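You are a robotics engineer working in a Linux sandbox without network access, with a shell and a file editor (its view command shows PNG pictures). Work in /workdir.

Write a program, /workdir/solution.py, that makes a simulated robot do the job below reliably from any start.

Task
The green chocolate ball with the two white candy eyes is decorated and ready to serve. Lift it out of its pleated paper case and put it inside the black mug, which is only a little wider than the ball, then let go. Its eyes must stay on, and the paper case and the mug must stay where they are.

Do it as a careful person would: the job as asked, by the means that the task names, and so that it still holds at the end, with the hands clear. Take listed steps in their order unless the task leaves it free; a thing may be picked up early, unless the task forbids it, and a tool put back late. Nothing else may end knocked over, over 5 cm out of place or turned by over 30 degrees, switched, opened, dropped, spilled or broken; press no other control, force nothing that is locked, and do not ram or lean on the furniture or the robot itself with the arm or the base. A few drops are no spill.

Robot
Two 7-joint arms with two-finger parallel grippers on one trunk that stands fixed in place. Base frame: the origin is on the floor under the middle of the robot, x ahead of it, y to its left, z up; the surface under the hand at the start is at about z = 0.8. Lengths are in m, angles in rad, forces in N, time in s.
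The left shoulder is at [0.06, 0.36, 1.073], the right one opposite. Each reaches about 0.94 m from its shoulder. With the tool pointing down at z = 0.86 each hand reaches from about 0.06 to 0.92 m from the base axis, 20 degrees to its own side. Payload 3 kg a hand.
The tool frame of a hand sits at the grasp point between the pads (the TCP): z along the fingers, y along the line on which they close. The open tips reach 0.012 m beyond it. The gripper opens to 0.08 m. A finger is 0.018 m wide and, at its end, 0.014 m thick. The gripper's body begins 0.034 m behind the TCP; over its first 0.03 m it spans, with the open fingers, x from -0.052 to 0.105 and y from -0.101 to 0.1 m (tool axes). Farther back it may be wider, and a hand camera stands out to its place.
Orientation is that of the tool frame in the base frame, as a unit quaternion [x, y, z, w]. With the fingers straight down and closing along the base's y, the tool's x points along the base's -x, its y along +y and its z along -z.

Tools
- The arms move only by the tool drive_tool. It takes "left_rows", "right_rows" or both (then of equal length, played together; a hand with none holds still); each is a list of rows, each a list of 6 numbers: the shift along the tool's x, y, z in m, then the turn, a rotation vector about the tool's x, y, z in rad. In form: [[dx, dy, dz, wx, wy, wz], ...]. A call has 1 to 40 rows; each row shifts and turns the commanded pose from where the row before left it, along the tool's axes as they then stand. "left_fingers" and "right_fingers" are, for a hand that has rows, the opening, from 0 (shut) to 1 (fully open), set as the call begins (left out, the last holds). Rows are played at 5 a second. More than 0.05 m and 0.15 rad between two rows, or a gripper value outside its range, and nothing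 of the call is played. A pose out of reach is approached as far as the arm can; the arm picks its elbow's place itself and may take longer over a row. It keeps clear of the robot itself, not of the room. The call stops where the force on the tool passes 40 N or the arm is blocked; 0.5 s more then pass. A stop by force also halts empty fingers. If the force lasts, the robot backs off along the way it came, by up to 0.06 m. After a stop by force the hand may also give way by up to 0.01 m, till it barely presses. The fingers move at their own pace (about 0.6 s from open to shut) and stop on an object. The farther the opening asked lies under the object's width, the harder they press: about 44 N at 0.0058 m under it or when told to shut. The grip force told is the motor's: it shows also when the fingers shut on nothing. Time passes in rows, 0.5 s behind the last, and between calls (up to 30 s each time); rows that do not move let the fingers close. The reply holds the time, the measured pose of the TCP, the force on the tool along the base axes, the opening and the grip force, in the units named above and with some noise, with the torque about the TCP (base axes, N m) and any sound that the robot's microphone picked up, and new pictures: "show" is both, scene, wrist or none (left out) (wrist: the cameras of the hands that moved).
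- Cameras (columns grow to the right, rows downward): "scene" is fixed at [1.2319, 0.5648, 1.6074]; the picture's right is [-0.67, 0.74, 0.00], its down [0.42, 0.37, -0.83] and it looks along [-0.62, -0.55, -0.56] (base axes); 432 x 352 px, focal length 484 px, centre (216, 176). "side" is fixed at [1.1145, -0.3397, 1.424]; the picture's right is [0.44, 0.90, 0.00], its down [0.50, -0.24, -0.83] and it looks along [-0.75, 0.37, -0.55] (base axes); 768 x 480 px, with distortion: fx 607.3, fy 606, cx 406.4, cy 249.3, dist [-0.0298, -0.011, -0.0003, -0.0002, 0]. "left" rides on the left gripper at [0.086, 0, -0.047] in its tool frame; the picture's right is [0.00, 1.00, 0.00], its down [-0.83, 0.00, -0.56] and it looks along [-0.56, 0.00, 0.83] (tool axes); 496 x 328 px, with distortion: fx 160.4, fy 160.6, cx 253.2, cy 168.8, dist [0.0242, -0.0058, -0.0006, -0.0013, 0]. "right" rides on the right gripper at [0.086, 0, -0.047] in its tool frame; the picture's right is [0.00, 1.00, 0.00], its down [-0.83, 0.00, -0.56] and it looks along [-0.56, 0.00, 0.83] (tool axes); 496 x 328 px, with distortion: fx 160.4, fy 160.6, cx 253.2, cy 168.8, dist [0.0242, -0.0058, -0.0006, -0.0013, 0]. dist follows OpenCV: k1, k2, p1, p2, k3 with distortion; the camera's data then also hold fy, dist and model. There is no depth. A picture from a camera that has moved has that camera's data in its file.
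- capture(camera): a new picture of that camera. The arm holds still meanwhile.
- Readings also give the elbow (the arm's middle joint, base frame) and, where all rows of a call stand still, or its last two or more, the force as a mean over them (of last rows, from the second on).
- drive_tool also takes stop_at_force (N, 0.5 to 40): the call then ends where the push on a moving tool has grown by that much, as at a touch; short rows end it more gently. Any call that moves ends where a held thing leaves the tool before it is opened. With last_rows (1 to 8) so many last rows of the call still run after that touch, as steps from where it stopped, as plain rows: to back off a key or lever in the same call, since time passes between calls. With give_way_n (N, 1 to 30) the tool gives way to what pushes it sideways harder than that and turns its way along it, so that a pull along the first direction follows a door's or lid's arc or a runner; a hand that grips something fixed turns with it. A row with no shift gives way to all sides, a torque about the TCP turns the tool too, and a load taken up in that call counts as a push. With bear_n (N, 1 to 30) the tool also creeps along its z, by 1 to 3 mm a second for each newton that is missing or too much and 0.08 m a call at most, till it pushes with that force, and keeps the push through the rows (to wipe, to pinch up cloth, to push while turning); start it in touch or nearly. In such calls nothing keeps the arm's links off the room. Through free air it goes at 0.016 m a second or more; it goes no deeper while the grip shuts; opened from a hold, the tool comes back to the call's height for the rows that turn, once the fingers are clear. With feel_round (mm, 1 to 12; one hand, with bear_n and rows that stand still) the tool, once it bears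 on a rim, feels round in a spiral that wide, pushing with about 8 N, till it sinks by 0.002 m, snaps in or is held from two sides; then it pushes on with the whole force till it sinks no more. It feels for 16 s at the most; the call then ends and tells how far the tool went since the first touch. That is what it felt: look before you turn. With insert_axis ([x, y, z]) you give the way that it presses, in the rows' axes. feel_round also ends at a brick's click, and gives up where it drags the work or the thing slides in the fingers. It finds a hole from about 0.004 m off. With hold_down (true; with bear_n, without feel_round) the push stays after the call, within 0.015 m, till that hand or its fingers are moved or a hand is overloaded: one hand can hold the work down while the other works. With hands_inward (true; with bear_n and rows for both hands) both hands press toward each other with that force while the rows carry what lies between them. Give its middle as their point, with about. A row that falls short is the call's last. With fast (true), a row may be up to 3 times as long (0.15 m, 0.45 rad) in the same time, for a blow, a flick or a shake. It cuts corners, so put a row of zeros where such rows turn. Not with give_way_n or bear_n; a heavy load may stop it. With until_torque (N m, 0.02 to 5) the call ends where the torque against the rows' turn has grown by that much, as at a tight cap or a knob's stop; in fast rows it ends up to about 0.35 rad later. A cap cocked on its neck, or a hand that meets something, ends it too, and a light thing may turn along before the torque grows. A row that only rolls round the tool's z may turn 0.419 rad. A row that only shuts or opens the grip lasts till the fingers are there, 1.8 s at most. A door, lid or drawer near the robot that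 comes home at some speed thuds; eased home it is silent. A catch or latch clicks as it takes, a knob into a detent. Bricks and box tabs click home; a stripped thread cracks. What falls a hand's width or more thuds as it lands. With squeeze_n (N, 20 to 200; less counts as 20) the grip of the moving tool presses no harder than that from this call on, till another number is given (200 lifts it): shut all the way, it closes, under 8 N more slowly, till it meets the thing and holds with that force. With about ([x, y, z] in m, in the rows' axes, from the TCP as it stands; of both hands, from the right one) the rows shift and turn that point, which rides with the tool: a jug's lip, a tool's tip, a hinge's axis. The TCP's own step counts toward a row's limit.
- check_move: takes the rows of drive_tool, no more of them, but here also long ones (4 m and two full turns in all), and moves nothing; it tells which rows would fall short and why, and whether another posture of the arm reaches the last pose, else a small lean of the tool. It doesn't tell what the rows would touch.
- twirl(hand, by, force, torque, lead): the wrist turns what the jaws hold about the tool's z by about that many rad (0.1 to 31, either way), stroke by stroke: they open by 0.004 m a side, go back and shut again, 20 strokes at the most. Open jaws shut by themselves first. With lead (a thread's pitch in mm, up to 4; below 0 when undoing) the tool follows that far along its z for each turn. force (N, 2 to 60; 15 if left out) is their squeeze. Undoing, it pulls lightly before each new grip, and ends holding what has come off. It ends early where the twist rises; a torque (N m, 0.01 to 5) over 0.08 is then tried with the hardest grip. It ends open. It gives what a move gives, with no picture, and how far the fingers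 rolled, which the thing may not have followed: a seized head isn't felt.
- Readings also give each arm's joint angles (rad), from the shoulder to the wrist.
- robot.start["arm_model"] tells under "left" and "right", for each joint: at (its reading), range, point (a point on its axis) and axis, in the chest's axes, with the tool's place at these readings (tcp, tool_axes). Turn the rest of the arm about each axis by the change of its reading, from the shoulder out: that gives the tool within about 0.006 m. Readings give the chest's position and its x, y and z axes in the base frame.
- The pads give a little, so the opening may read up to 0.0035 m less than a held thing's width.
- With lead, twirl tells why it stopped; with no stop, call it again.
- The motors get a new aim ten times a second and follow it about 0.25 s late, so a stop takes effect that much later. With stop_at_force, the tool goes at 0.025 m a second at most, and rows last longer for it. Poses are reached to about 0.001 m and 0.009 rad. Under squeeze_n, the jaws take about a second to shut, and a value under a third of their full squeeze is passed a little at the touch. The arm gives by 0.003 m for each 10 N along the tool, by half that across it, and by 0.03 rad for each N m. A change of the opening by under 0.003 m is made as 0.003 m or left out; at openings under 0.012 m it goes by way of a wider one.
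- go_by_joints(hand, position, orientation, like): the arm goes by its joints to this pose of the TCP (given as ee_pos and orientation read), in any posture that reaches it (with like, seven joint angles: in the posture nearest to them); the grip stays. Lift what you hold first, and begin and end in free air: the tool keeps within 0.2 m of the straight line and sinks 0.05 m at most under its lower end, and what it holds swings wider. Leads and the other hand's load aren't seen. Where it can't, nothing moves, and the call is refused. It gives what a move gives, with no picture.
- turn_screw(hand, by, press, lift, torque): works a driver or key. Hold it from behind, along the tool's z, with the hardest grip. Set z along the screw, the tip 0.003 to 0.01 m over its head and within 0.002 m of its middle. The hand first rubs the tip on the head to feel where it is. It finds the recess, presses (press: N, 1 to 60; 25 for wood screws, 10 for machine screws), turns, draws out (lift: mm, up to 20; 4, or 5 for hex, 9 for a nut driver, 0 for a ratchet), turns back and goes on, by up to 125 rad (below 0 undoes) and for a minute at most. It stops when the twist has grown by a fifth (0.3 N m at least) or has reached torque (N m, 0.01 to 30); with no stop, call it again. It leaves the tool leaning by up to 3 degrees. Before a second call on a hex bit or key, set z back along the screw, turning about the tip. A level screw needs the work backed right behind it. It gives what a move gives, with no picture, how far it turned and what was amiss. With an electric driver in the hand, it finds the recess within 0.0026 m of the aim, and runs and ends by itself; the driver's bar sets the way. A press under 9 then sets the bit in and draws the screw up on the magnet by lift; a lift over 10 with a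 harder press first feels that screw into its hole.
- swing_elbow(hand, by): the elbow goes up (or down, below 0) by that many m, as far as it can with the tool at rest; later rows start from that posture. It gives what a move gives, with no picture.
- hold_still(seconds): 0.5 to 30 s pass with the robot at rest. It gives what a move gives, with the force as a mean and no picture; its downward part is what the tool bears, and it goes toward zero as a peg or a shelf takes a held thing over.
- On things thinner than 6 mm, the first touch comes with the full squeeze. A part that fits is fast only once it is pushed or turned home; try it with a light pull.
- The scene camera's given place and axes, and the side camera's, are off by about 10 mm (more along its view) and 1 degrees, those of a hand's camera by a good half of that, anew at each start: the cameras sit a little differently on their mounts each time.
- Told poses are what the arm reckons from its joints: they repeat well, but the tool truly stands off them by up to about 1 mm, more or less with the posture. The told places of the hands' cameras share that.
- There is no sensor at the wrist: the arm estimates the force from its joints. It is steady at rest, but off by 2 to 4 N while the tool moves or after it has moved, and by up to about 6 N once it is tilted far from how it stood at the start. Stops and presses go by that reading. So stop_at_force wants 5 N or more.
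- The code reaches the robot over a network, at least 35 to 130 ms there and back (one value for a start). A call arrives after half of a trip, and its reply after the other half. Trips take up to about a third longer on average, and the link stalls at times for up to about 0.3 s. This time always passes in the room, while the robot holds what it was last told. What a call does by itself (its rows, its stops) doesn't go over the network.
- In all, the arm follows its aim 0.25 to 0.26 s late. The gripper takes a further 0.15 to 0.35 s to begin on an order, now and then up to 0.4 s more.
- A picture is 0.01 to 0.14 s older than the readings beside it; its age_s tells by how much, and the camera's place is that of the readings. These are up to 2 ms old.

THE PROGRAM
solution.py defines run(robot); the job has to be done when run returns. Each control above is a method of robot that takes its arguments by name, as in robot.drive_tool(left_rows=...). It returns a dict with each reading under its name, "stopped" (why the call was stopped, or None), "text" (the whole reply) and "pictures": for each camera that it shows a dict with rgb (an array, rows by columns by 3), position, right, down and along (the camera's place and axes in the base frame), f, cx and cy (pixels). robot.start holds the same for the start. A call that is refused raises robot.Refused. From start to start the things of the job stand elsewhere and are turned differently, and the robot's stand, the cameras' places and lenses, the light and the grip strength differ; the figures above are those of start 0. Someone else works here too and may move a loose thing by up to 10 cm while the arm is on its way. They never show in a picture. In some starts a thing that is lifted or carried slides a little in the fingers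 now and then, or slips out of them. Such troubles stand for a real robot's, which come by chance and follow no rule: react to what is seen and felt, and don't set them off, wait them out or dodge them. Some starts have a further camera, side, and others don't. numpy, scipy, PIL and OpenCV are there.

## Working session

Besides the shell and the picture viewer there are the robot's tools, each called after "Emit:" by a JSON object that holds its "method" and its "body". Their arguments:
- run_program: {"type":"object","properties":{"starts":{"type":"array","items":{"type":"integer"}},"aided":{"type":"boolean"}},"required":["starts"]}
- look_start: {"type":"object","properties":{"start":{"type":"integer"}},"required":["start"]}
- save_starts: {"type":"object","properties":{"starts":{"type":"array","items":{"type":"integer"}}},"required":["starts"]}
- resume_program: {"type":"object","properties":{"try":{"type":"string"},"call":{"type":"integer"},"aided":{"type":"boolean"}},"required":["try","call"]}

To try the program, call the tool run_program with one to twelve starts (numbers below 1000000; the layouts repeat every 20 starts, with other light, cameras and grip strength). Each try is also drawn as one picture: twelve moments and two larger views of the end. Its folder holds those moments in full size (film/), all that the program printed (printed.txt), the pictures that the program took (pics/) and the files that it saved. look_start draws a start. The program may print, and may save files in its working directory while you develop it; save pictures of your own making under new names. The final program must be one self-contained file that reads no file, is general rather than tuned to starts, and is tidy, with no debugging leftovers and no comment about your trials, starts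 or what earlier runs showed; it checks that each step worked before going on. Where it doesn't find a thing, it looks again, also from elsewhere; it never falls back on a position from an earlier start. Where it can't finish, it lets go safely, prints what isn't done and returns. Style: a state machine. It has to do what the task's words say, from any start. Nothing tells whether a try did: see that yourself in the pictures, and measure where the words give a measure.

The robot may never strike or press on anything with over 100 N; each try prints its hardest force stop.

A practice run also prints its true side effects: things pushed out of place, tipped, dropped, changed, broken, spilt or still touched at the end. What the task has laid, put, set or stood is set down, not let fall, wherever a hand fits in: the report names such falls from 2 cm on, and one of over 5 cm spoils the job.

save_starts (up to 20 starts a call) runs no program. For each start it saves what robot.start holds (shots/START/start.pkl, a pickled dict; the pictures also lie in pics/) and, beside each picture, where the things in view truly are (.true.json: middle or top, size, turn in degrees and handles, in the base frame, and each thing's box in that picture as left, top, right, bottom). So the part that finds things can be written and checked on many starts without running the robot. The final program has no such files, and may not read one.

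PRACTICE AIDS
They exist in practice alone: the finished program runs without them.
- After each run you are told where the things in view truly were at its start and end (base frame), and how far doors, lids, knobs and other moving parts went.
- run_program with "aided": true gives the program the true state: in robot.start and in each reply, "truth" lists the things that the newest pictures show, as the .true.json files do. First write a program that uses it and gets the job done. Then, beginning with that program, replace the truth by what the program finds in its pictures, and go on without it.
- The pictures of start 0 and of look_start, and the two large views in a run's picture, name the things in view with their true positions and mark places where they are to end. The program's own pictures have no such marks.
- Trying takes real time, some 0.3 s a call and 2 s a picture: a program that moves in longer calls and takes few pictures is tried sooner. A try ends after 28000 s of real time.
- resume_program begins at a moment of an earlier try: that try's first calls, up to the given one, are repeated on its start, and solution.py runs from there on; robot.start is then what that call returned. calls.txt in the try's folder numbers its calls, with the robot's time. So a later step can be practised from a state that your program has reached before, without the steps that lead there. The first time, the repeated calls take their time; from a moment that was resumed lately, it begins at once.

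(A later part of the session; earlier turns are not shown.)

View /workdir/v/m_left.png

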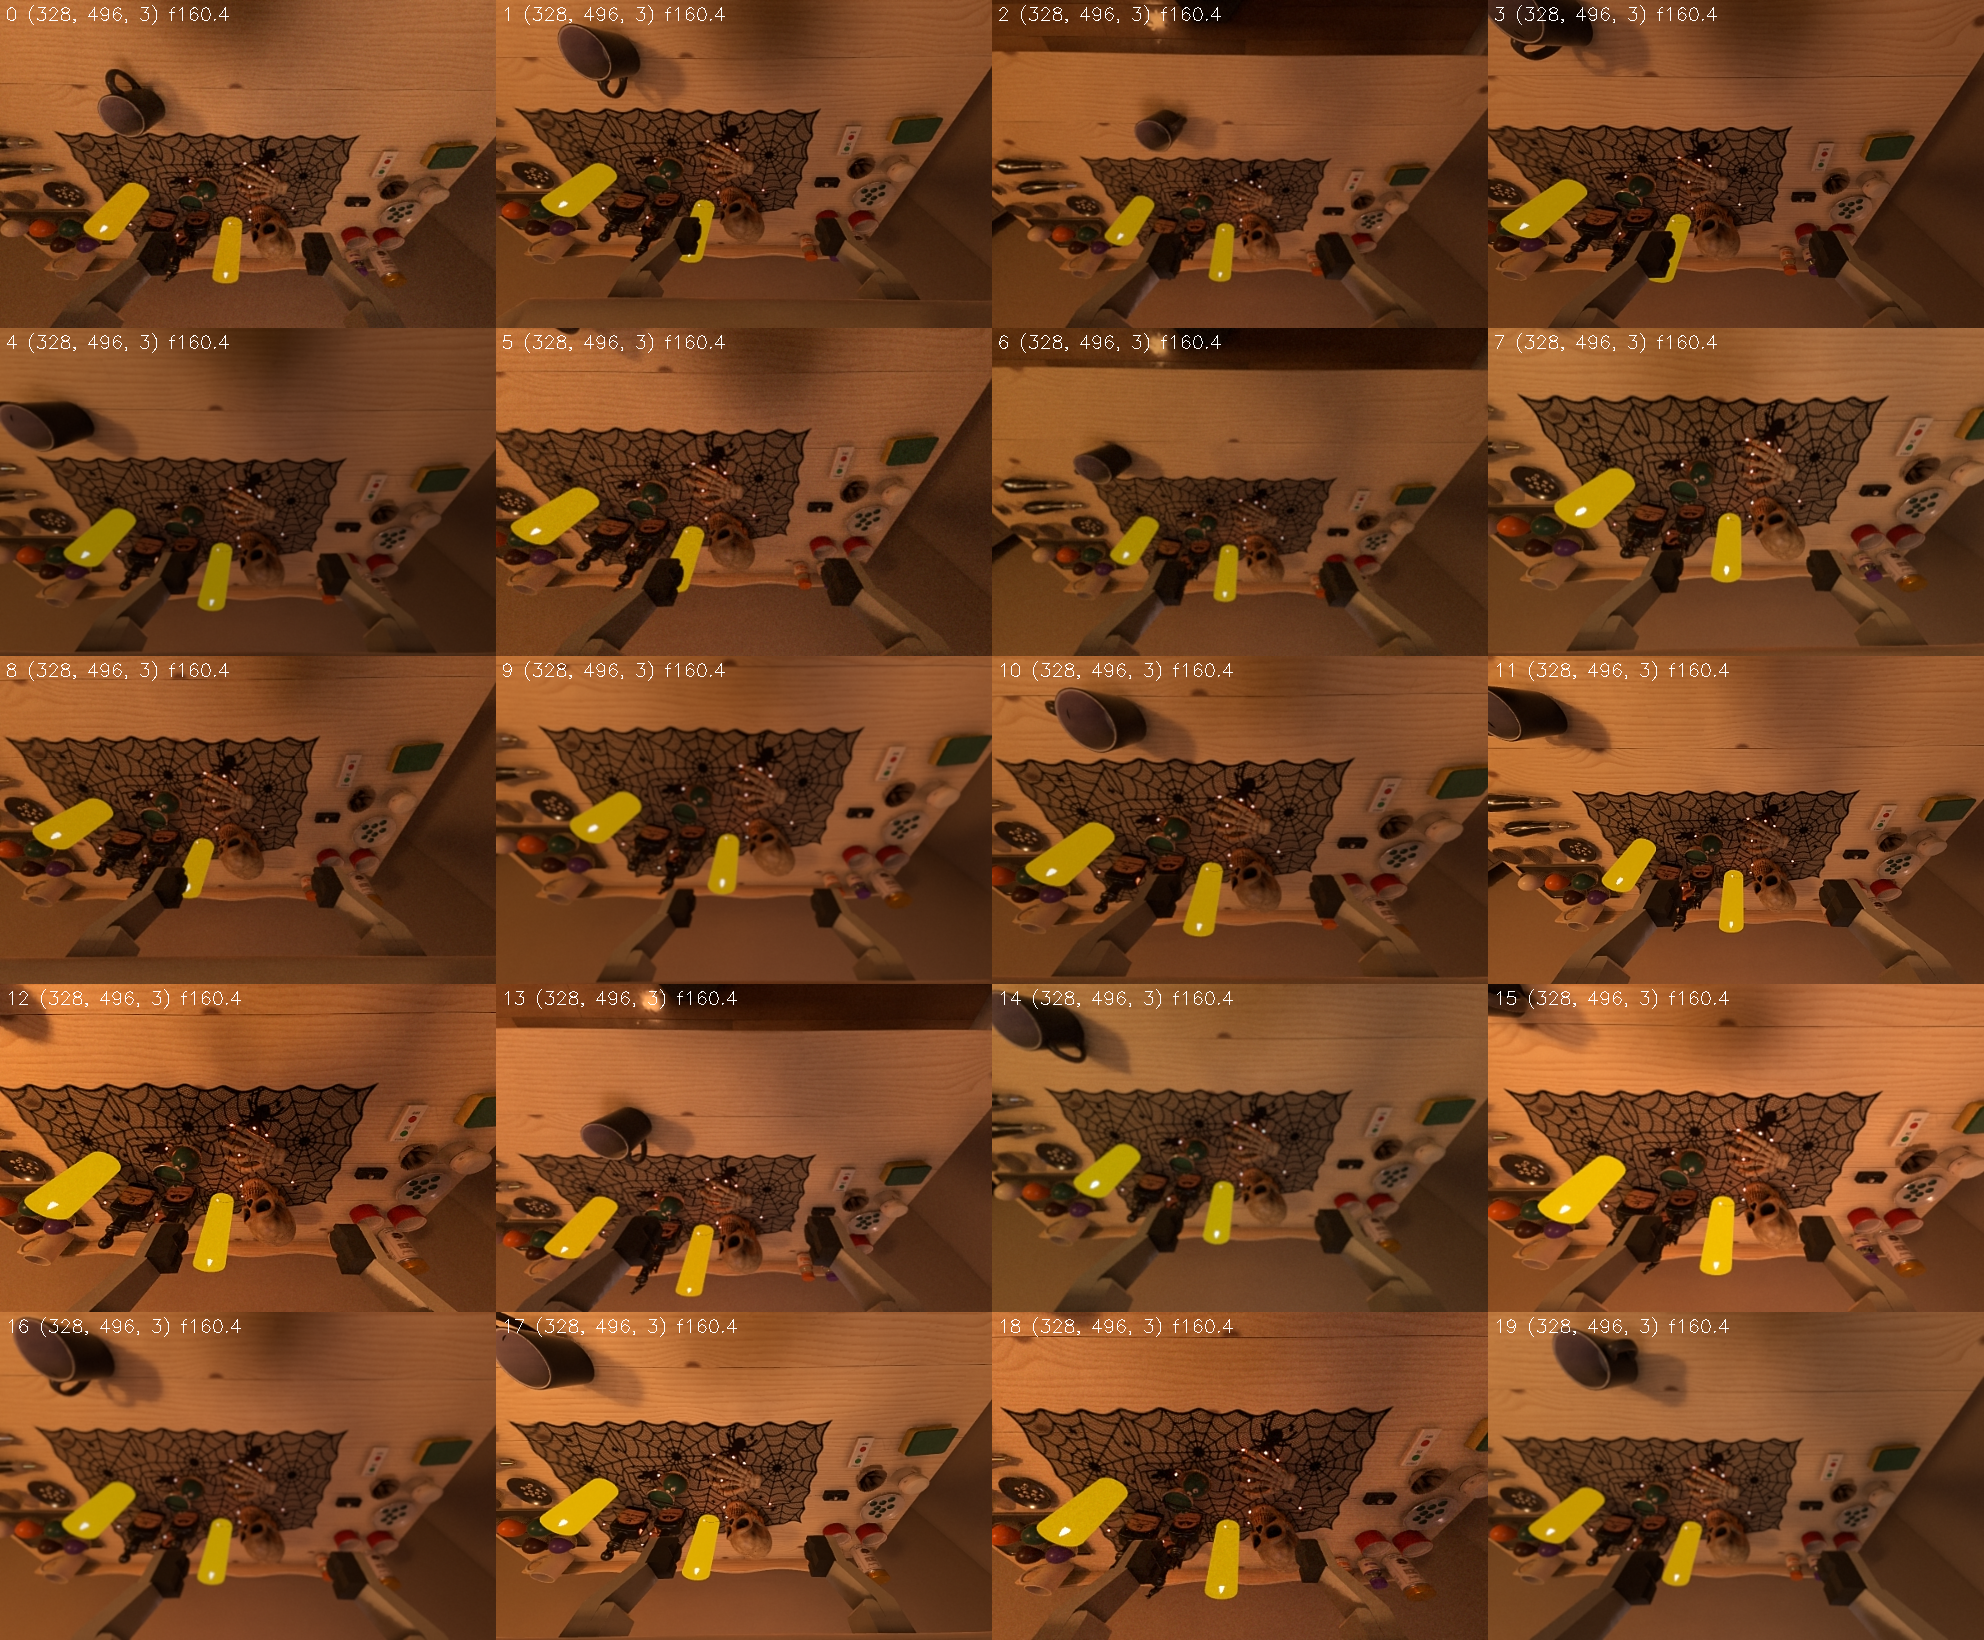

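```bash
cd /workdir; cat > tab.py <<'E'
import pickle, json, glob, numpy as np
from scipy.spatial.transform import Rotation as Ro
names=set()
for s in range(20):
    d=pickle.load(open(f'shots/{s}/start.pkl','rb'))
    T={}
    for f in glob.glob(f'shots/{s}/pics/*.true.json'):
        for t in json.load(open(f))['things']: T[t['name']]=t
    names|=set(T)
    b=T.get('chocolate bomb with eyes'); m=T.get('mug'); c=T.get('paper case of the bomb with eyes')
    print(s, list(d['pictures']), 'L',d['left_ee_pos'],'R',d['right_ee_pos'], d['chest position'])
    print('   ball',b['centre'],b['size'],b['yaw'],b['tilt'],'mug',m['centre'],m['size'],m['yaw'],m.get('handles'),m['foot_top_z'])
    if c: print('   case',c['centre'],c['size'],c['foot_top_z'],'eyes',[ (np.round(np.array(T[k]['centre'])-b['centre'],3).tolist()) for k in T if 'eye of' in k])
    for h in ['left','right']:
        p=d['pictures'][h]; R=Ro.from_quat(d[h+'_orientation']).as_matrix()
        print('   ',h,p['rgb'].shape,p['f'],p['fy'],p['cx'],p['cy'],p['dist'],np.round(R.T@(p['position']-d[h+'_ee_pos']),4),np.round(R.T@p['along'],3),np.round(R.T@p['right'],3))
print(names)
E
python3 tab.py
```

```text
0 ['scene', 'right', 'left', 'side'] L [0.5244, 0.1821, 1.155] R [0.6084, -0.312, 1.1298] [0.0001, -0.0001, 1.073]
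   ball [0.762, 0.053, 0.833] [0.064, 0.064, 0.064] -90.0 0 mug [0.509, -0.055, 0.847] [0.116, 0.078, 0.095] -176.0 [[0.456, -0.059, 0.855]] [0.8, 0.895]
   case [0.762, 0.05, 0.815] [0.079, 0.079, 0.029] [0.8, 0.829] eyes [[-0.006, 0.006, 0.033], [0.001, -0.01, 0.033]]
    left (328, 496, 3) 160.4 160.6 253.2 168.8 [ 0.0242 -0.0058 -0.0006 -0.0013  0.    ] [ 0.0857  0.0002 -0.0472] [-0.563  0.001  0.827] [ 0.     1.    -0.001]
    right (328, 496, 3) 160.4 160.6 253.2 168.8 [ 0.0242 -0.0058 -0.0006 -0.0013  0.    ] [ 0.0869 -0.0001 -0.047 ] [-0.563  0.001  0.827] [-0.     1.    -0.001]
1 ['scene', 'right', 'left', 'side'] L [0.6293, 0.2992, 1.1745] R [0.6154, -0.2481, 1.1757] [0.0001, 0.0001, 1.0728]
   ball [0.811, 0.053, 0.833] [0.064, 0.064, 0.064] -90.0 0 mug [0.551, 0.01, 0.847] [0.116, 0.078, 0.095] -8.0 [[0.604, 0.003, 0.855]] [0.8, 0.895]
    left (328, 496, 3) 160.4 160.6 253.2 168.8 [ 0.0242 -0.0058 -0.0006 -0.0013  0.    ] [ 0.0843 -0.0002 -0.045 ] [-0.561  0.     0.828] [-0.001  1.    -0.001]
    right (328, 496, 3) 160.4 160.6 253.2 168.8 [ 0.0242 -0.0058 -0.0006 -0.0013  0.    ] [ 0.0854 -0.0014 -0.0468] [-0.561  0.001  0.828] [-0.     1.    -0.001]
2 ['scene', 'right', 'left', 'side'] L [0.4733, 0.2035, 1.1978] R [0.4976, -0.1728, 1.1092] [-0.0002, -0.0001, 1.0732]
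   ball [0.812, 0.053, 0.833] [0.064, 0.064, 0.064] -90.0 0 mug [0.528, 0.006, 0.847] [0.116, 0.078, 0.095] 113.0 [[0.507, 0.056, 0.855]] [0.8, 0.895]
    left (328, 496, 3) 160.4 160.6 253.2 168.8 [ 0.0242 -0.0058 -0.0006 -0.0013  0.    ] [ 0.0858  0.     -0.0472] [-0.563 -0.     0.826] [0.    1.    0.001]
    right (328, 496, 3) 160.4 160.6 253.2 168.8 [ 0.0242 -0.0058 -0.0006 -0.0013  0.    ] [ 0.087  -0.0013 -0.0468] [-0.564  0.     0.826] [0.001 1.    0.001]
3 ['scene', 'right', 'left', 'side'] L [0.5415, 0.3447, 1.1556] R [0.5287, -0.1834, 1.1517] [-0.0, 0.0, 1.0731]
   ball [0.761, 0.053, 0.833] [0.064, 0.064, 0.064] -90.0 0 mug [0.413, 0.022, 0.847] [0.116, 0.078, 0.095] -42.0 [[0.453, -0.014, 0.855]] [0.8, 0.895]
    left (328, 496, 3) 160.4 160.6 253.2 168.8 [ 0.0242 -0.0058 -0.0006 -0.0013  0.    ] [ 0.0857  0.0001 -0.047 ] [-0.563  0.     0.827] [ 0.  1. -0.]
    right (328, 496, 3) 160.4 160.6 253.2 168.8 [ 0.0242 -0.0058 -0.0006 -0.0013  0.    ] [ 0.0866 -0.0003 -0.0469] [-0.562 -0.001  0.827] [-0.001  1.     0.001]
4 ['scene', 'right', 'left', 'side'] L [0.5851, 0.2364, 1.1497] R [0.6254, -0.3079, 1.1808] [0.0001, -0.0, 1.0731]
   ball [0.812, 0.053, 0.833] [0.064, 0.064, 0.064] -90.0 0 mug [0.552, -0.179, 0.847] [0.116, 0.078, 0.095] -118.0 [[0.526, -0.226, 0.855]] [0.8, 0.895]
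   case [0.812, 0.05, 0.815] [0.079, 0.079, 0.029] [0.8, 0.829] eyes [[-0.006, 0.006, 0.033], [0.001, -0.01, 0.033]]
    left (328, 496, 3) 160.4 160.6 253.2 168.8 [ 0.0242 -0.0058 -0.0006 -0.0013  0.    ] [ 0.0859  0.0001 -0.0471] [-0.564  0.     0.826] [0. 1. 0.]
    right (328, 496, 3) 160.4 160.6 253.2 168.8 [ 0.0242 -0.0058 -0.0006 -0.0013  0.    ] [ 0.0843 -0.0005 -0.0467] [-0.563  0.001  0.826] [ 0.001  1.    -0.001]
5 ['scene', 'right', 'left', 'side'] L [0.5922, 0.324, 1.1788] R [0.575, -0.2214, 1.1499] [0.0002, -0.0, 1.0729]
   ball [0.762, 0.053, 0.833] [0.064, 0.064, 0.064] -90.0 0 mug [0.388, 0.019, 0.847] [0.116, 0.078, 0.095] 20.0 [[0.438, 0.037, 0.855]] [0.8, 0.895]
    left (328, 496, 3) 160.4 160.6 253.2 168.8 [ 0.0242 -0.0058 -0.0006 -0.0013  0.    ] [ 0.0853  0.0001 -0.0474] [-0.561  0.001  0.828] [0.002 1.    0.   ]
    right (328, 496, 3) 160.4 160.6 253.2 168.8 [ 0.0242 -0.0058 -0.0006 -0.0013  0.    ] [ 0.0868  0.     -0.047 ] [-0.561 -0.     0.828] [0. 1. 0.]
6 ['scene', 'right', 'left', 'side'] L [0.4954, 0.2406, 1.2108] R [0.4654, -0.259, 1.212] [-0.0, -0.0, 1.0731]
   ball [0.812, 0.103, 0.833] [0.064, 0.064, 0.064] -90.0 0 mug [0.584, -0.151, 0.847] [0.116, 0.078, 0.095] -77.0 [[0.596, -0.203, 0.855]] [0.8, 0.895]
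    left (328, 496, 3) 160.4 160.6 253.2 168.8 [ 0.0242 -0.0058 -0.0006 -0.0013  0.    ] [ 0.0859  0.0003 -0.047 ] [-0.564 -0.002  0.826] [-0.     1.     0.002]
    right (328, 496, 3) 160.4 160.6 253.2 168.8 [ 0.0242 -0.0058 -0.0006 -0.0013  0.    ] [ 0.0859  0.0012 -0.047 ] [-0.563 -0.001  0.827] [-0.     1.     0.001]
7 ['scene', 'right', 'left', 'side'] L [0.6638, 0.1522, 1.1611] R [0.5078, -0.2736, 1.1992] [0.0, 0.0001, 1.073]
   ball [0.762, 0.053, 0.833] [0.064, 0.064, 0.064] -90.0 0 mug [0.416, -0.251, 0.847] [0.116, 0.078, 0.095] -111.0 [[0.396, -0.301, 0.855]] [0.8, 0.895]
   case [0.762, 0.05, 0.815] [0.079, 0.079, 0.029] [0.8, 0.829] eyes [[-0.006, 0.006, 0.033], [0.001, -0.01, 0.033]]
    left (328, 496, 3) 160.4 160.6 253.2 168.8 [ 0.0242 -0.0058 -0.0006 -0.0013  0.    ] [ 0.0857  0.0001 -0.0471] [-0.563 -0.001  0.826] [-0.001  1.     0.001]
    right (328, 496, 3) 160.4 160.6 253.2 168.8 [ 0.0242 -0.0058 -0.0006 -0.0013  0.    ] [ 0.0876  0.0003 -0.0465] [-0.564 -0.002  0.826] [-0.002  1.     0.001]
8 ['scene', 'right', 'left', 'side'] L [0.5789, 0.2545, 1.208] R [0.4848, -0.2127, 1.1653] [-0.0, -0.0, 1.073]
   ball [0.711, 0.003, 0.833] [0.064, 0.064, 0.064] -90.0 0 mug [0.326, -0.05, 0.847] [0.116, 0.078, 0.095] -68.0 [[0.345, -0.099, 0.855]] [0.8, 0.895]
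    left (328, 496, 3) 160.4 160.6 253.2 168.8 [ 0.0242 -0.0058 -0.0006 -0.0013  0.    ] [ 0.0857  0.0001 -0.0471] [-0.563  0.     0.827] [0. 1. 0.]
    right (328, 496, 3) 160.4 160.6 253.2 168.8 [ 0.0242 -0.0058 -0.0006 -0.0013  0.    ] [ 0.0868 -0.0012 -0.0466] [-0.562  0.     0.827] [0.001 1.    0.   ]
9 ['scene', 'right', 'left', 'side'] L [0.6178, 0.1938, 1.2097] R [0.4658, -0.3261, 1.1509] [-0.0002, 0.0002, 1.0731]
   ball [0.711, 0.053, 0.833] [0.064, 0.064, 0.064] -90.0 0 mug [0.317, -0.247, 0.847] [0.116, 0.078, 0.095] -100.0 [[0.308, -0.299, 0.855]] [0.8, 0.895]
   case [0.712, 0.05, 0.815] [0.079, 0.079, 0.029] [0.8, 0.829] eyes [[-0.006, 0.007, 0.033], [0.002, -0.009, 0.033]]
    left (328, 496, 3) 160.4 160.6 253.2 168.8 [ 0.0242 -0.0058 -0.0006 -0.0013  0.    ] [ 0.0857 -0.0001 -0.0472] [-0.562  0.     0.827] [0.002 1.    0.001]
    right (328, 496, 3) 160.4 160.6 253.2 168.8 [ 0.0242 -0.0058 -0.0006 -0.0013  0.    ] [ 0.0872  0.0007 -0.0468] [-0.562 -0.     0.827] [0.001 1.    0.001]
10 ['scene', 'right', 'left', 'side'] L [0.5977, 0.2349, 1.1273] R [0.5518, -0.2209, 1.195] [-0.0001, -0.0002, 1.0729]
   ball [0.762, 0.053, 0.833] [0.064, 0.064, 0.064] -90.0 0 mug [0.52, -0.014, 0.847] [0.116, 0.078, 0.095] -107.0 [[0.504, -0.065, 0.855]] [0.8, 0.895]
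   case [0.762, 0.05, 0.815] [0.079, 0.079, 0.029] [0.8, 0.829] eyes [[-0.006, 0.006, 0.033], [0.001, -0.01, 0.033]]
    left (328, 496, 3) 160.4 160.6 253.2 168.8 [ 0.0242 -0.0058 -0.0006 -0.0013  0.    ] [ 0.0861  0.0001 -0.0473] [-0.561  0.002  0.828] [ 0.002  1.    -0.001]
    right (328, 496, 3) 160.4 160.6 253.2 168.8 [ 0.0242 -0.0058 -0.0006 -0.0013  0.    ] [ 0.0876 -0.     -0.0467] [-0.562  0.001  0.827] [ 0.001  1.    -0.   ]
11 ['scene', 'right', 'left', 'side'] L [0.5493, 0.2054, 1.1773] R [0.5438, -0.2302, 1.1262] [0.0, 0.0001, 1.0731]
   ball [0.812, 0.103, 0.833] [0.064, 0.064, 0.064] -90.0 0 mug [0.478, -0.228, 0.847] [0.116, 0.078, 0.095] -67.0 [[0.499, -0.277, 0.855]] [0.8, 0.895]
    left (328, 496, 3) 160.4 160.6 253.2 168.8 [ 0.0242 -0.0058 -0.0006 -0.0013  0.    ] [ 0.086   0.0001 -0.0471] [-0.563 -0.001  0.826] [-0.002  1.    -0.   ]
    right (328, 496, 3) 160.4 160.6 253.2 168.8 [ 0.0242 -0.0058 -0.0006 -0.0013  0.    ] [ 0.084  -0.0006 -0.0467] [-0.563 -0.001  0.827] [-0.001  1.     0.001]
12 ['scene', 'right', 'left', 'side'] L [0.656, 0.2261, 1.117] R [0.4846, -0.2288, 1.1567] [-0.0002, -0.0001, 1.073]
   ball [0.812, 0.053, 0.833] [0.064, 0.064, 0.064] -90.0 0 mug [0.477, -0.229, 0.847] [0.116, 0.078, 0.095] 171.0 [[0.424, -0.221, 0.855]] [0.8, 0.895]
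   case [0.812, 0.05, 0.815] [0.079, 0.079, 0.029] [0.8, 0.829] eyes [[-0.006, 0.006, 0.033], [0.001, -0.01, 0.033]]
    left (328, 496, 3) 160.4 160.6 253.2 168.8 [ 0.0242 -0.0058 -0.0006 -0.0013  0.    ] [ 0.0853  0.0001 -0.0475] [-0.563  0.002  0.827] [ 0.002  1.    -0.001]
    right (328, 496, 3) 160.4 160.6 253.2 168.8 [ 0.0242 -0.0058 -0.0006 -0.0013  0.    ] [ 0.0872 -0.0006 -0.0467] [-0.562  0.001  0.827] [ 0.001  1.    -0.001]
13 ['scene', 'right', 'left', 'side'] L [0.4779, 0.2843, 1.1165] R [0.5724, -0.1778, 1.2098] [0.0001, 0.0001, 1.0731]
   ball [0.812, 0.053, 0.833] [0.064, 0.064, 0.064] -90.0 0 mug [0.57, 0.03, 0.847] [0.116, 0.078, 0.095] 15.0 [[0.622, 0.044, 0.855]] [0.8, 0.895]
    left (328, 496, 3) 160.4 160.6 253.2 168.8 [ 0.0242 -0.0058 -0.0006 -0.0013  0.    ] [ 0.0857  0.     -0.047 ] [-0.563  0.001  0.827] [ 0.001  1.    -0.001]
    right (328, 496, 3) 160.4 160.6 253.2 168.8 [ 0.0242 -0.0058 -0.0006 -0.0013  0.    ] [ 0.0861 -0.0018 -0.0467] [-0.563  0.002  0.826] [ 0.001  1.    -0.001]
14 ['scene', 'right', 'left', 'side'] L [0.577, 0.1523, 1.1904] R [0.4597, -0.3261, 1.1815] [-0.0001, -0.0001, 1.073]
   ball [0.761, 0.003, 0.833] [0.064, 0.064, 0.064] -90.0 0 mug [0.484, -0.222, 0.847] [0.116, 0.078, 0.095] 38.0 [[0.527, -0.189, 0.855]] [0.8, 0.895]
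   case [0.762, 0.0, 0.815] [0.079, 0.079, 0.029] [0.8, 0.829] eyes [[-0.006, 0.007, 0.033], [0.002, -0.009, 0.033]]
    left (328, 496, 3) 160.4 160.6 253.2 168.8 [ 0.0242 -0.0058 -0.0006 -0.0013  0.    ] [ 0.0857  0.0005 -0.0474] [-0.564 -0.     0.826] [-0.001  1.     0.   ]
    right (328, 496, 3) 160.4 160.6 253.2 168.8 [ 0.0242 -0.0058 -0.0006 -0.0013  0.    ] [ 0.0869 -0.0005 -0.047 ] [-0.563  0.001  0.826] [ 0.001  1.    -0.001]
15 ['scene', 'right', 'left', 'side'] L [0.5472, 0.2202, 1.1131] R [0.5083, -0.2873, 1.1484] [-0.0003, 0.0, 1.0731]
   ball [0.712, 0.103, 0.833] [0.064, 0.064, 0.064] -90.0 0 mug [0.399, -0.135, 0.847] [0.116, 0.078, 0.095] 66.0 [[0.421, -0.086, 0.855]] [0.8, 0.895]
   case [0.712, 0.1, 0.815] [0.079, 0.079, 0.029] [0.8, 0.829] eyes [[-0.006, 0.006, 0.033], [0.001, -0.01, 0.033]]
    left (328, 496, 3) 160.4 160.6 253.2 168.8 [ 0.0242 -0.0058 -0.0006 -0.0013  0.    ] [ 0.0858 -0.0005 -0.0472] [-0.562 -0.     0.827] [0.001 1.    0.001]
    right (328, 496, 3) 160.4 160.6 253.2 168.8 [ 0.0242 -0.0058 -0.0006 -0.0013  0.    ] [ 0.0862  0.0008 -0.0468] [-0.562 -0.     0.827] [-0.  1.  0.]
16 ['scene', 'right', 'left', 'side'] L [0.559, 0.2868, 1.1737] R [0.5074, -0.2308, 1.203] [0.0, 0.0001, 1.0731]
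   ball [0.762, 0.103, 0.833] [0.064, 0.064, 0.064] -90.0 0 mug [0.468, -0.047, 0.847] [0.116, 0.078, 0.095] -33.0 [[0.513, -0.076, 0.855]] [0.8, 0.895]
    left (328, 496, 3) 160.4 160.6 253.2 168.8 [ 0.0242 -0.0058 -0.0006 -0.0013  0.    ] [ 0.086  -0.0003 -0.047 ] [-0.562 -0.001  0.827] [-0.001  1.     0.   ]
    right (328, 496, 3) 160.4 160.6 253.2 168.8 [ 0.0242 -0.0058 -0.0006 -0.0013  0.    ] [ 0.0849 -0.0009 -0.0472] [-0.561 -0.002  0.828] [0.    1.    0.002]
17 ['scene', 'right', 'left', 'side'] L [0.5785, 0.2115, 1.1639] R [0.4666, -0.2177, 1.1878] [0.0001, -0.0001, 1.0731]
   ball [0.761, 0.003, 0.833] [0.064, 0.064, 0.064] -90.0 0 mug [0.464, -0.146, 0.847] [0.116, 0.078, 0.095] -146.0 [[0.419, -0.176, 0.855]] [0.8, 0.895]
   case [0.762, 0.0, 0.815] [0.079, 0.079, 0.029] [0.8, 0.829] eyes [[-0.006, 0.006, 0.033], [0.002, -0.01, 0.033]]
    left (328, 496, 3) 160.4 160.6 253.2 168.8 [ 0.0242 -0.0058 -0.0006 -0.0013  0.    ] [ 0.086  -0.0001 -0.047 ] [-0.562 -0.001  0.827] [-0.002  1.     0.   ]
    right (328, 496, 3) 160.4 160.6 253.2 168.8 [ 0.0242 -0.0058 -0.0006 -0.0013  0.    ] [ 0.0856 -0.0015 -0.0468] [-0.562 -0.002  0.827] [-0.001  1.     0.001]
18 ['scene', 'right', 'left', 'side'] L [0.6189, 0.1136, 1.11] R [0.5292, -0.3449, 1.1283] [-0.0001, -0.0, 1.073]
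   ball [0.761, 0.003, 0.833] [0.064, 0.064, 0.064] -90.0 0 mug [0.382, -0.215, 0.847] [0.116, 0.078, 0.095] -157.0 [[0.332, -0.236, 0.855]] [0.8, 0.895]
   case [0.762, 0.0, 0.815] [0.079, 0.079, 0.029] [0.8, 0.829] eyes [[-0.006, 0.007, 0.033], [0.002, -0.009, 0.033]]
    left (328, 496, 3) 160.4 160.6 253.2 168.8 [ 0.0242 -0.0058 -0.0006 -0.0013  0.    ] [ 0.0859  0.0001 -0.0468] [-0.563  0.     0.826] [0.001 1.    0.   ]
    right (328, 496, 3) 160.4 160.6 253.2 168.8 [ 0.0242 -0.0058 -0.0006 -0.0013  0.    ] [ 0.0842  0.     -0.0465] [-0.564  0.001  0.826] [ 0.001  1.    -0.001]
19 ['scene', 'right', 'left', 'side'] L [0.5726, 0.259, 1.1834] R [0.5793, -0.1752, 1.2132] [-0.0001, 0.0001, 1.0731]
   ball [0.811, 0.003, 0.833] [0.064, 0.064, 0.064] -90.0 0 mug [0.482, 0.024, 0.847] [0.116, 0.078, 0.095] 111.0 [[0.462, 0.074, 0.855]] [0.8, 0.895]
    left (328, 496, 3) 160.4 160.6 253.2 168.8 [ 0.0242 -0.0058 -0.0006 -0.0013  0.    ] [ 0.086  -0.0001 -0.0474] [-0.563  0.001  0.826] [0.001 1.    0.   ]
    right (328, 496, 3) 160.4 160.6 253.2 168.8 [ 0.0242 -0.0058 -0.0006 -0.0013  0.    ] [ 0.0857 -0.0012 -0.0467] [-0.563 -0.     0.826] [0. 1. 0.]
{'candy eye', 'potion bottle', 'grass piping nozzle', 'candle remote', 'round-tip piping bag', 'paper case of the bomb with eyes', 'right eye of the bomb', 'tall flameless candle', 'eye dish', 'remote on button', 'round piping nozzle', 'mug', 'string lights', 'short flameless candle', 'lace cloth', 'resin skull', 'skeleton hand ornament', 'skull stopper', 'chocolate bomb with eyes', 'remote off button', 'grass-tip piping bag', 'bat stopper', 'food brush', 'small bowl', 'left eye of the bomb', 'paper case'}
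```

View /workdir/v/m_scene.png

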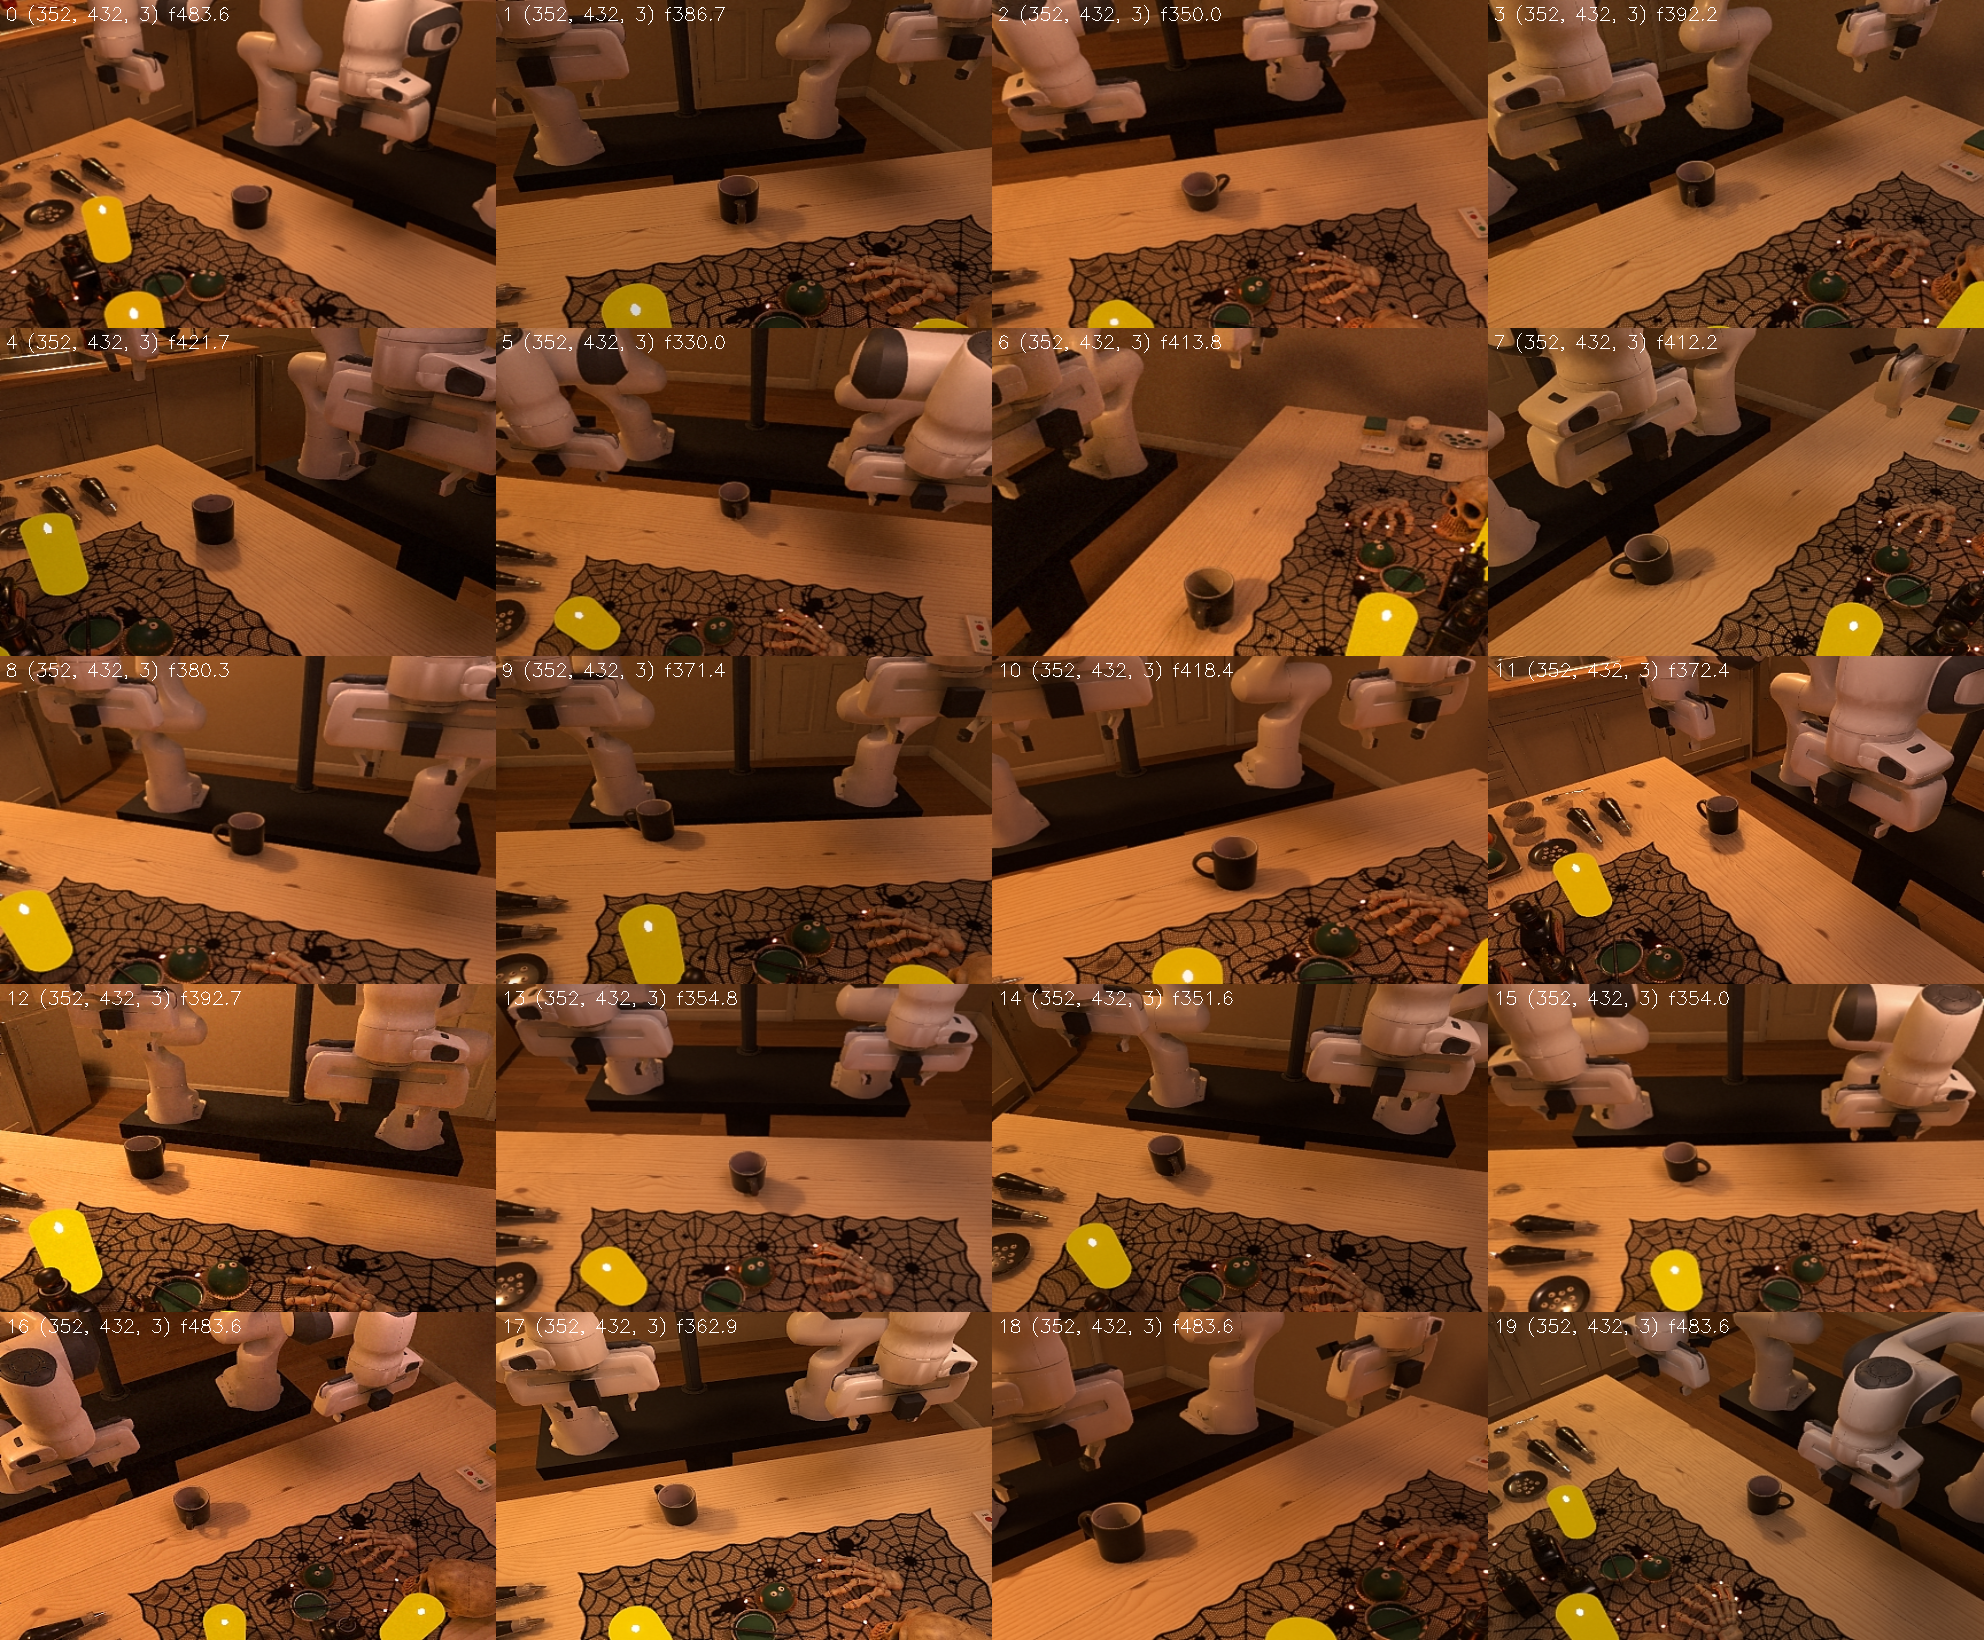

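```bash
cd /workdir; python3 - <<'E'
import pickle, json, glob, numpy as np, cv2
T={}
for s in [0,7,15,17]:
    off=None
    S={}
    for f in glob.glob(f'shots/{s}/pics/*.true.json'):
        for t in json.load(open(f))['things']: S[t['name']]=t
    b=np.array(S['chocolate bomb with eyes']['centre']); b[2]=0
    for k,t in S.items():
        if k not in T: T[k]=(np.round(np.array(t['centre'])-b,3),t.get('size'),t.get('foot_top_z'),t.get('yaw'))
for k,v in T.items(): print(k,v)
d=pickle.load(open('shots/0/start.pkl','rb'))
im=d['pictures']['side']['rgb'][:,:,::-1]
a=cv2.resize(im[270:480,340:640],None,fx=4,fy=4,interpolation=cv2.INTER_CUBIC)
cv2.imwrite('v/a.png',a)
E
```

```text
chocolate bomb with eyes (array([0.   , 0.   , 0.833]), [0.064, 0.064, 0.064], [0.801, 0.866], -90.0)
mug (array([-0.253, -0.108,  0.847]), [0.116, 0.078, 0.095], [0.8, 0.895], -176.0)
round piping nozzle (array([-0.14 , -0.447,  0.814]), [0.029, 0.029, 0.049], [0.796, 0.832], -4.0)
grass piping nozzle (array([-0.061, -0.447,  0.814]), [0.029, 0.029, 0.049], [0.798, 0.831], -177.0)
short flameless candle (array([ 0.036, -0.241,  0.875]), [0.076, 0.076, 0.15], [0.8, 0.95], -50.0)
round-tip piping bag (array([-0.143, -0.541,  0.82 ]), None, None, None)
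grass-tip piping bag (array([-0.06 , -0.541,  0.821]), None, None, None)
left eye of the bomb (array([-0.006,  0.006,  0.866]), [0.011, 0.01, 0.004], [0.862, 0.87], -79.0)
eye dish (array([ 0.043, -0.463,  0.807]), [0.11, 0.11, 0.014], [0.8, 0.814], -90.0)
right eye of the bomb (array([ 0.001, -0.01 ,  0.866]), [0.011, 0.01, 0.004], [0.862, 0.87], -116.0)
skull stopper (array([ 0.144, -0.175,  0.945]), [0.037, 0.036, 0.058], [0.916, 0.974], -108.0)
skeleton hand ornament (array([-0.014,  0.164,  0.821]), [0.175, 0.135, 0.041], [0.8, 0.841], -90.0)
paper case of the bomb with eyes (array([ 0.   , -0.003,  0.815]), [0.079, 0.079, 0.029], [0.8, 0.829], -70.0)
paper case (array([ 0.053, -0.588,  0.814]), [0.079, 0.079, 0.029], [0.8, 0.829], -90.0)
bat stopper (array([ 0.147, -0.05 ,  0.934]), [0.039, 0.036, 0.06], [0.904, 0.964], -95.0)
food brush (array([ 0.071, -0.033,  0.842]), [0.153, 0.007, 0.006], [0.839, 0.845], -111.0)
tall flameless candle (array([0.197, 0.062, 0.895]), [0.076, 0.076, 0.19], [0.8, 0.99], -90.0)
small bowl (array([ 0.055, -0.059,  0.82 ]), [0.081, 0.081, 0.039], [0.8, 0.839], -90.0)
string lights (array([0.099, 0.025, 0.81 ]), None, None, None)
resin skull (array([0.172, 0.209, 0.875]), [0.127, 0.188, 0.15], [0.8, 0.95], -50.0)
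potion bottle (array([ 0.147, -0.05 ,  0.858]), [0.08, 0.052, 0.116], [0.8, 0.916], -95.0)
lace cloth (array([0.125, 0.027, 0.8  ]), None, None, None)
candy eye (array([ 0.039, -0.443,  0.806]), [0.011, 0.01, 0.004], [0.804, 0.808], -170.0)
```

View /workdir/v/a.png

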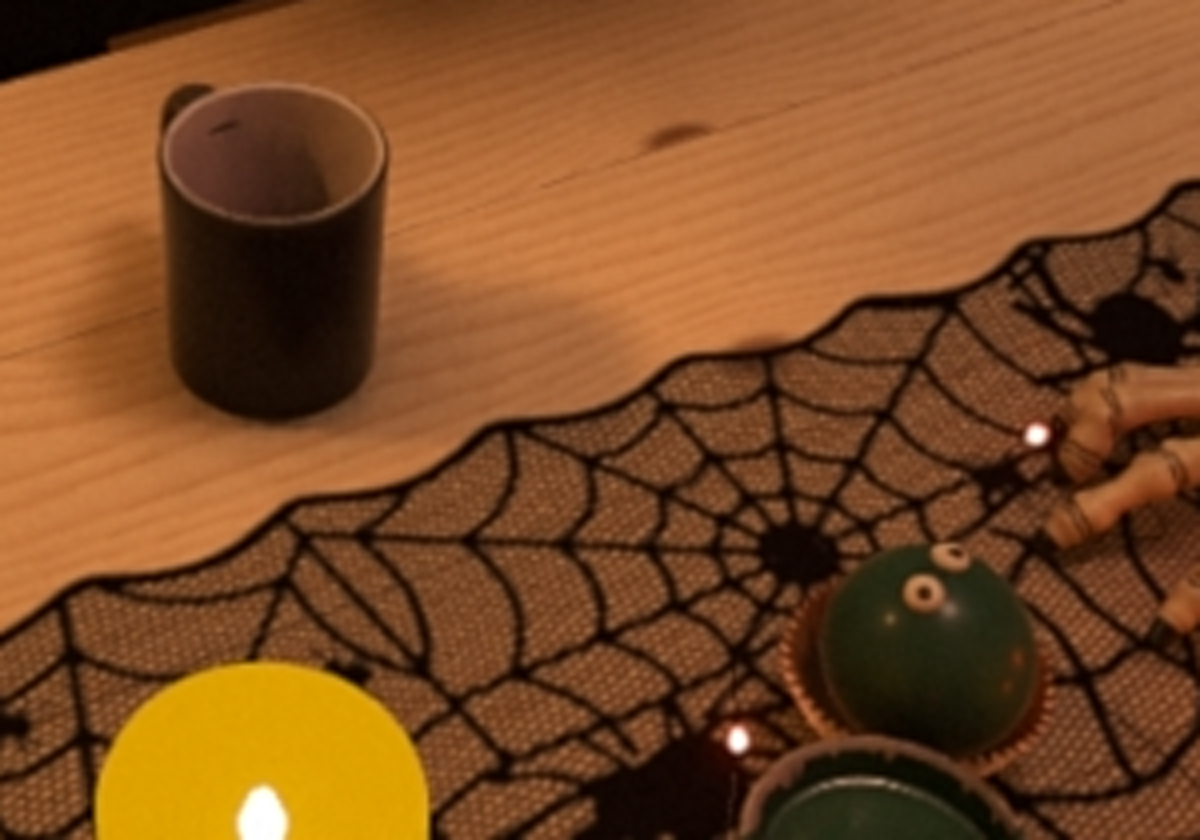

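```bash
cd /workdir; mkdir -p dev; cat > dev/lib.py <<'E'
import numpy as np, pickle
from scipy.spatial.transform import Rotation as Rot
DOWN = np.diag([-1.0, 1.0, -1.0])
def attitude(yaw, lean=0.0):
    return Rot.from_euler('ZY', [yaw, -lean]).as_matrix() @ DOWN
class Arm:
    def __init__(s, robot, side):
        s.robot, s.side = robot, side; s.last = robot.start; s.log=[]
    @property
    def p(s): return np.array(s.last[s.side+'_ee_pos'])
    @property
    def R(s): return Rot.from_quat(s.last[s.side+'_orientation']).as_matrix()
    def rows(s, p, R, step=0.03, turn=0.1):
        p0, R0 = s.p, s.R
        w = Rot.from_matrix(R0.T @ R).as_rotvec()
        n = int(max(1, np.ceil(np.linalg.norm(p-p0)/step), np.ceil(np.linalg.norm(w)/turn)))
        out=[]
        for i in range(n):
            Ri = R0 @ Rot.from_rotvec(w*i/n).as_matrix()
            out.append([float(v) for v in np.r_[Ri.T @ (p-p0)/n, w/n]])
        return out
    def drive(s, rows, fingers=None, **k):
        k[s.side+'_rows']=rows
        if fingers is not None: k[s.side+'_fingers']=fingers
        s.last = s.robot.drive_tool(**k); return s.last
    def go(s, p, R, step=0.03, **k):
        p=np.array(p,float)
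        r=s.drive(s.rows(p,R,step), **k)
        print('go',np.round(p,4),'err',np.round((s.p-p)*1e3,1),np.round(Rot.from_matrix(s.R@R.T).as_rotvec(),4),r['stopped'],r[s.side+'_force'],r[s.side+'_opening'],r[s.side+'_grasp_force'],r['clock'])
        return r
    def shot(s, tag, cam=None):
        r=s.robot.capture(camera=cam or s.side); s.last=r
        s.log.append((tag,r)); pickle.dump(s.log,open('log.pkl','wb')); return r
E
cat > dev/e1.py <<'E'
def run(robot):
    T={t['name']:t for t in robot.start['truth']}
    b=np.array(T['chocolate bomb with eyes']['centre']); m=T['mug']
    a=np.radians(m['yaw']); mc=np.array(m['centre'])-0.019*np.array([np.cos(a),np.sin(a),0]); mc[2]=0.895
    print(b,mc)
    L=Arm(robot,'left'); Rr=Arm(robot,'right')
    Rr.go([0.40,-0.55,1.2],attitude(0)); L.last=Rr.last
    R=attitude(-0.35,0.0)
    L.go(mc+[0,0,0.12],R); L.shot('mug12')
    L.go(mc+[0,0,0.05],R); L.shot('mug5')
    L.go(mc+[0,0,0.12],R)
    L.go(b+[-0.02,0,0.16],R); L.shot('b16')
    L.go(b+[0,0,0.06],R); L.shot('b6')
    L.go(b+[0,0,0.012],R,step=0.01,stop_at_force=8); L.shot('b0')
    r=L.drive([[0]*6]*6,fingers=0.0,squeeze_n=20); print(r['text']); L.shot('grip'); L.shot('grip','side')
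    L.go(b+[0,0,0.05],R,step=0.01); L.shot('lift'); L.shot('lift','side')
    L.go(b+[0,0,0.13],R)
    L.go(mc+[0,0,0.07],R); L.shot('over')
    L.go(mc+[0,0,0.05],R); L.shot('over2')
    r=L.go(mc+[0,0,0.013],R,step=0.01,stop_at_force=6); L.shot('in'); L.shot('in','side')
    r=L.drive([[0]*6]*4,fingers=0.9); print(r['text']); L.shot('rel')
    L.go(mc+[0,0,0.1],R); L.shot('up')
    r=L.go(mc+[0.08,0,0.12],R); L.shot('up2')
    print(r['text'])
E
cat dev/lib.py dev/e1.py > solution.py
```

```text
(no output)
```

Emit:
{"method": "run_program", "body": {"starts": [0], "aided": true}}

```text
start 0: the program crashed; ended at 5 s after 3 calls; force stops 0; side effects: none; picture: runs/002_start0/film.png
truly, at the start (base frame, m): chocolate bomb with eyes middle [0.762, 0.053, 0.833], turned -90.0 degrees; mug middle [0.509, -0.055, 0.847], turned -176.0 degrees; round piping nozzle middle [0.622, -0.394, 0.814], turned -4.0 degrees; grass piping nozzle middle [0.701, -0.394, 0.814], turned -177.0 degrees; short flameless candle middle [0.798, -0.188, 0.875], turned -50.0 degrees; round-tip piping bag middle [0.619, -0.488, 0.82]; grass-tip piping bag middle [0.702, -0.488, 0.821]; left eye of the bomb middle [0.756, 0.059, 0.866], turned -79.0 degrees; eye dish middle [0.805, -0.41, 0.807], turned -90.0 degrees; right eye of the bomb middle [0.763, 0.043, 0.866], turned -116.0 degrees; skull stopper middle [0.906, -0.122, 0.945], turned -108.0 degrees; skeleton hand ornament middle [0.748, 0.217, 0.821], turned -90.0 degrees; paper case of the bomb with eyes middle [0.762, 0.05, 0.815], turned -70.0 degrees; paper case middle [0.815, -0.535, 0.814], turned -90.0 degrees
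truly, at the end (base frame, m): chocolate bomb with eyes middle [0.762, 0.053, 0.833], turned -90.0 degrees; mug middle [0.509, -0.055, 0.847], turned -176.0 degrees; left eye of the bomb middle [0.756, 0.059, 0.866], turned -79.0 degrees; right eye of the bomb middle [0.763, 0.043, 0.866], turned -116.0 degrees; paper case of the bomb with eyes middle [0.762, 0.05, 0.815], turned -70.0 degrees; short flameless candle middle [0.798, -0.188, 0.875], turned -50.0 degrees; small bowl middle [0.817, -0.006, 0.82], turned -90.0 degrees; food brush middle [0.833, 0.02, 0.842], turned -111.0 degrees; skull stopper middle [0.906, -0.122, 0.945], turned -108.0 degrees; bat stopper middle [0.909, 0.003, 0.934], turned -95.0 degrees; skeleton hand ornament middle [0.748, 0.217, 0.821], turned -90.0 degrees; string lights middle [0.861, 0.078, 0.81]; round piping nozzle middle [0.622, -0.394, 0.814], turned -4.0 degrees; potion bottle middle [0.906, -0.122, 0.864], turned -108.0 degrees; potion bottle middle [0.909, 0.003, 0.858], turned -95.0 degrees; grass piping nozzle middle [0.701, -0.394, 0.814], turned -177.0 degrees
[0.762 0.053 0.833] [ 0.52795372 -0.05367463  0.895     ]
go [ 0.4  -0.55  1.2 ] err [ 0.6  0.3 -0.1] [ 0.002 -0.002  0.   ] None [-0.3, -0.8, 0.7] 0.08 0.2 2.8
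go [ 0.528  -0.0537  1.015 ] err [-0.8 -0.3  0.5] [ 0.0016 -0.0023  0.0003] None [0.3, 0.7, -0.3] 0.08 0.0 5.3
Traceback (most recent call last):
  File "solution.py", line 43, in run
    L.go(mc+[0,0,0.05],R); L.shot('mug5')
    ~~~~^^^^^^^^^^^^^^^^^
  File "solution.py", line 28, in go
    r=s.drive(s.rows(p,R,step), **k)
              ~~~~~~^^^^^^^^^^
  File "solution.py", line 14, in rows
    p0, R0 = s.p, s.R
             ^^^
  File "solution.py", line 10, in p
    def p(s): return np.array(s.last[s.side+'_ee_pos'])
                              ~~~~~~^^^^^^^^^^^^^^^^^^
KeyError: 'left_ee_pos'
```

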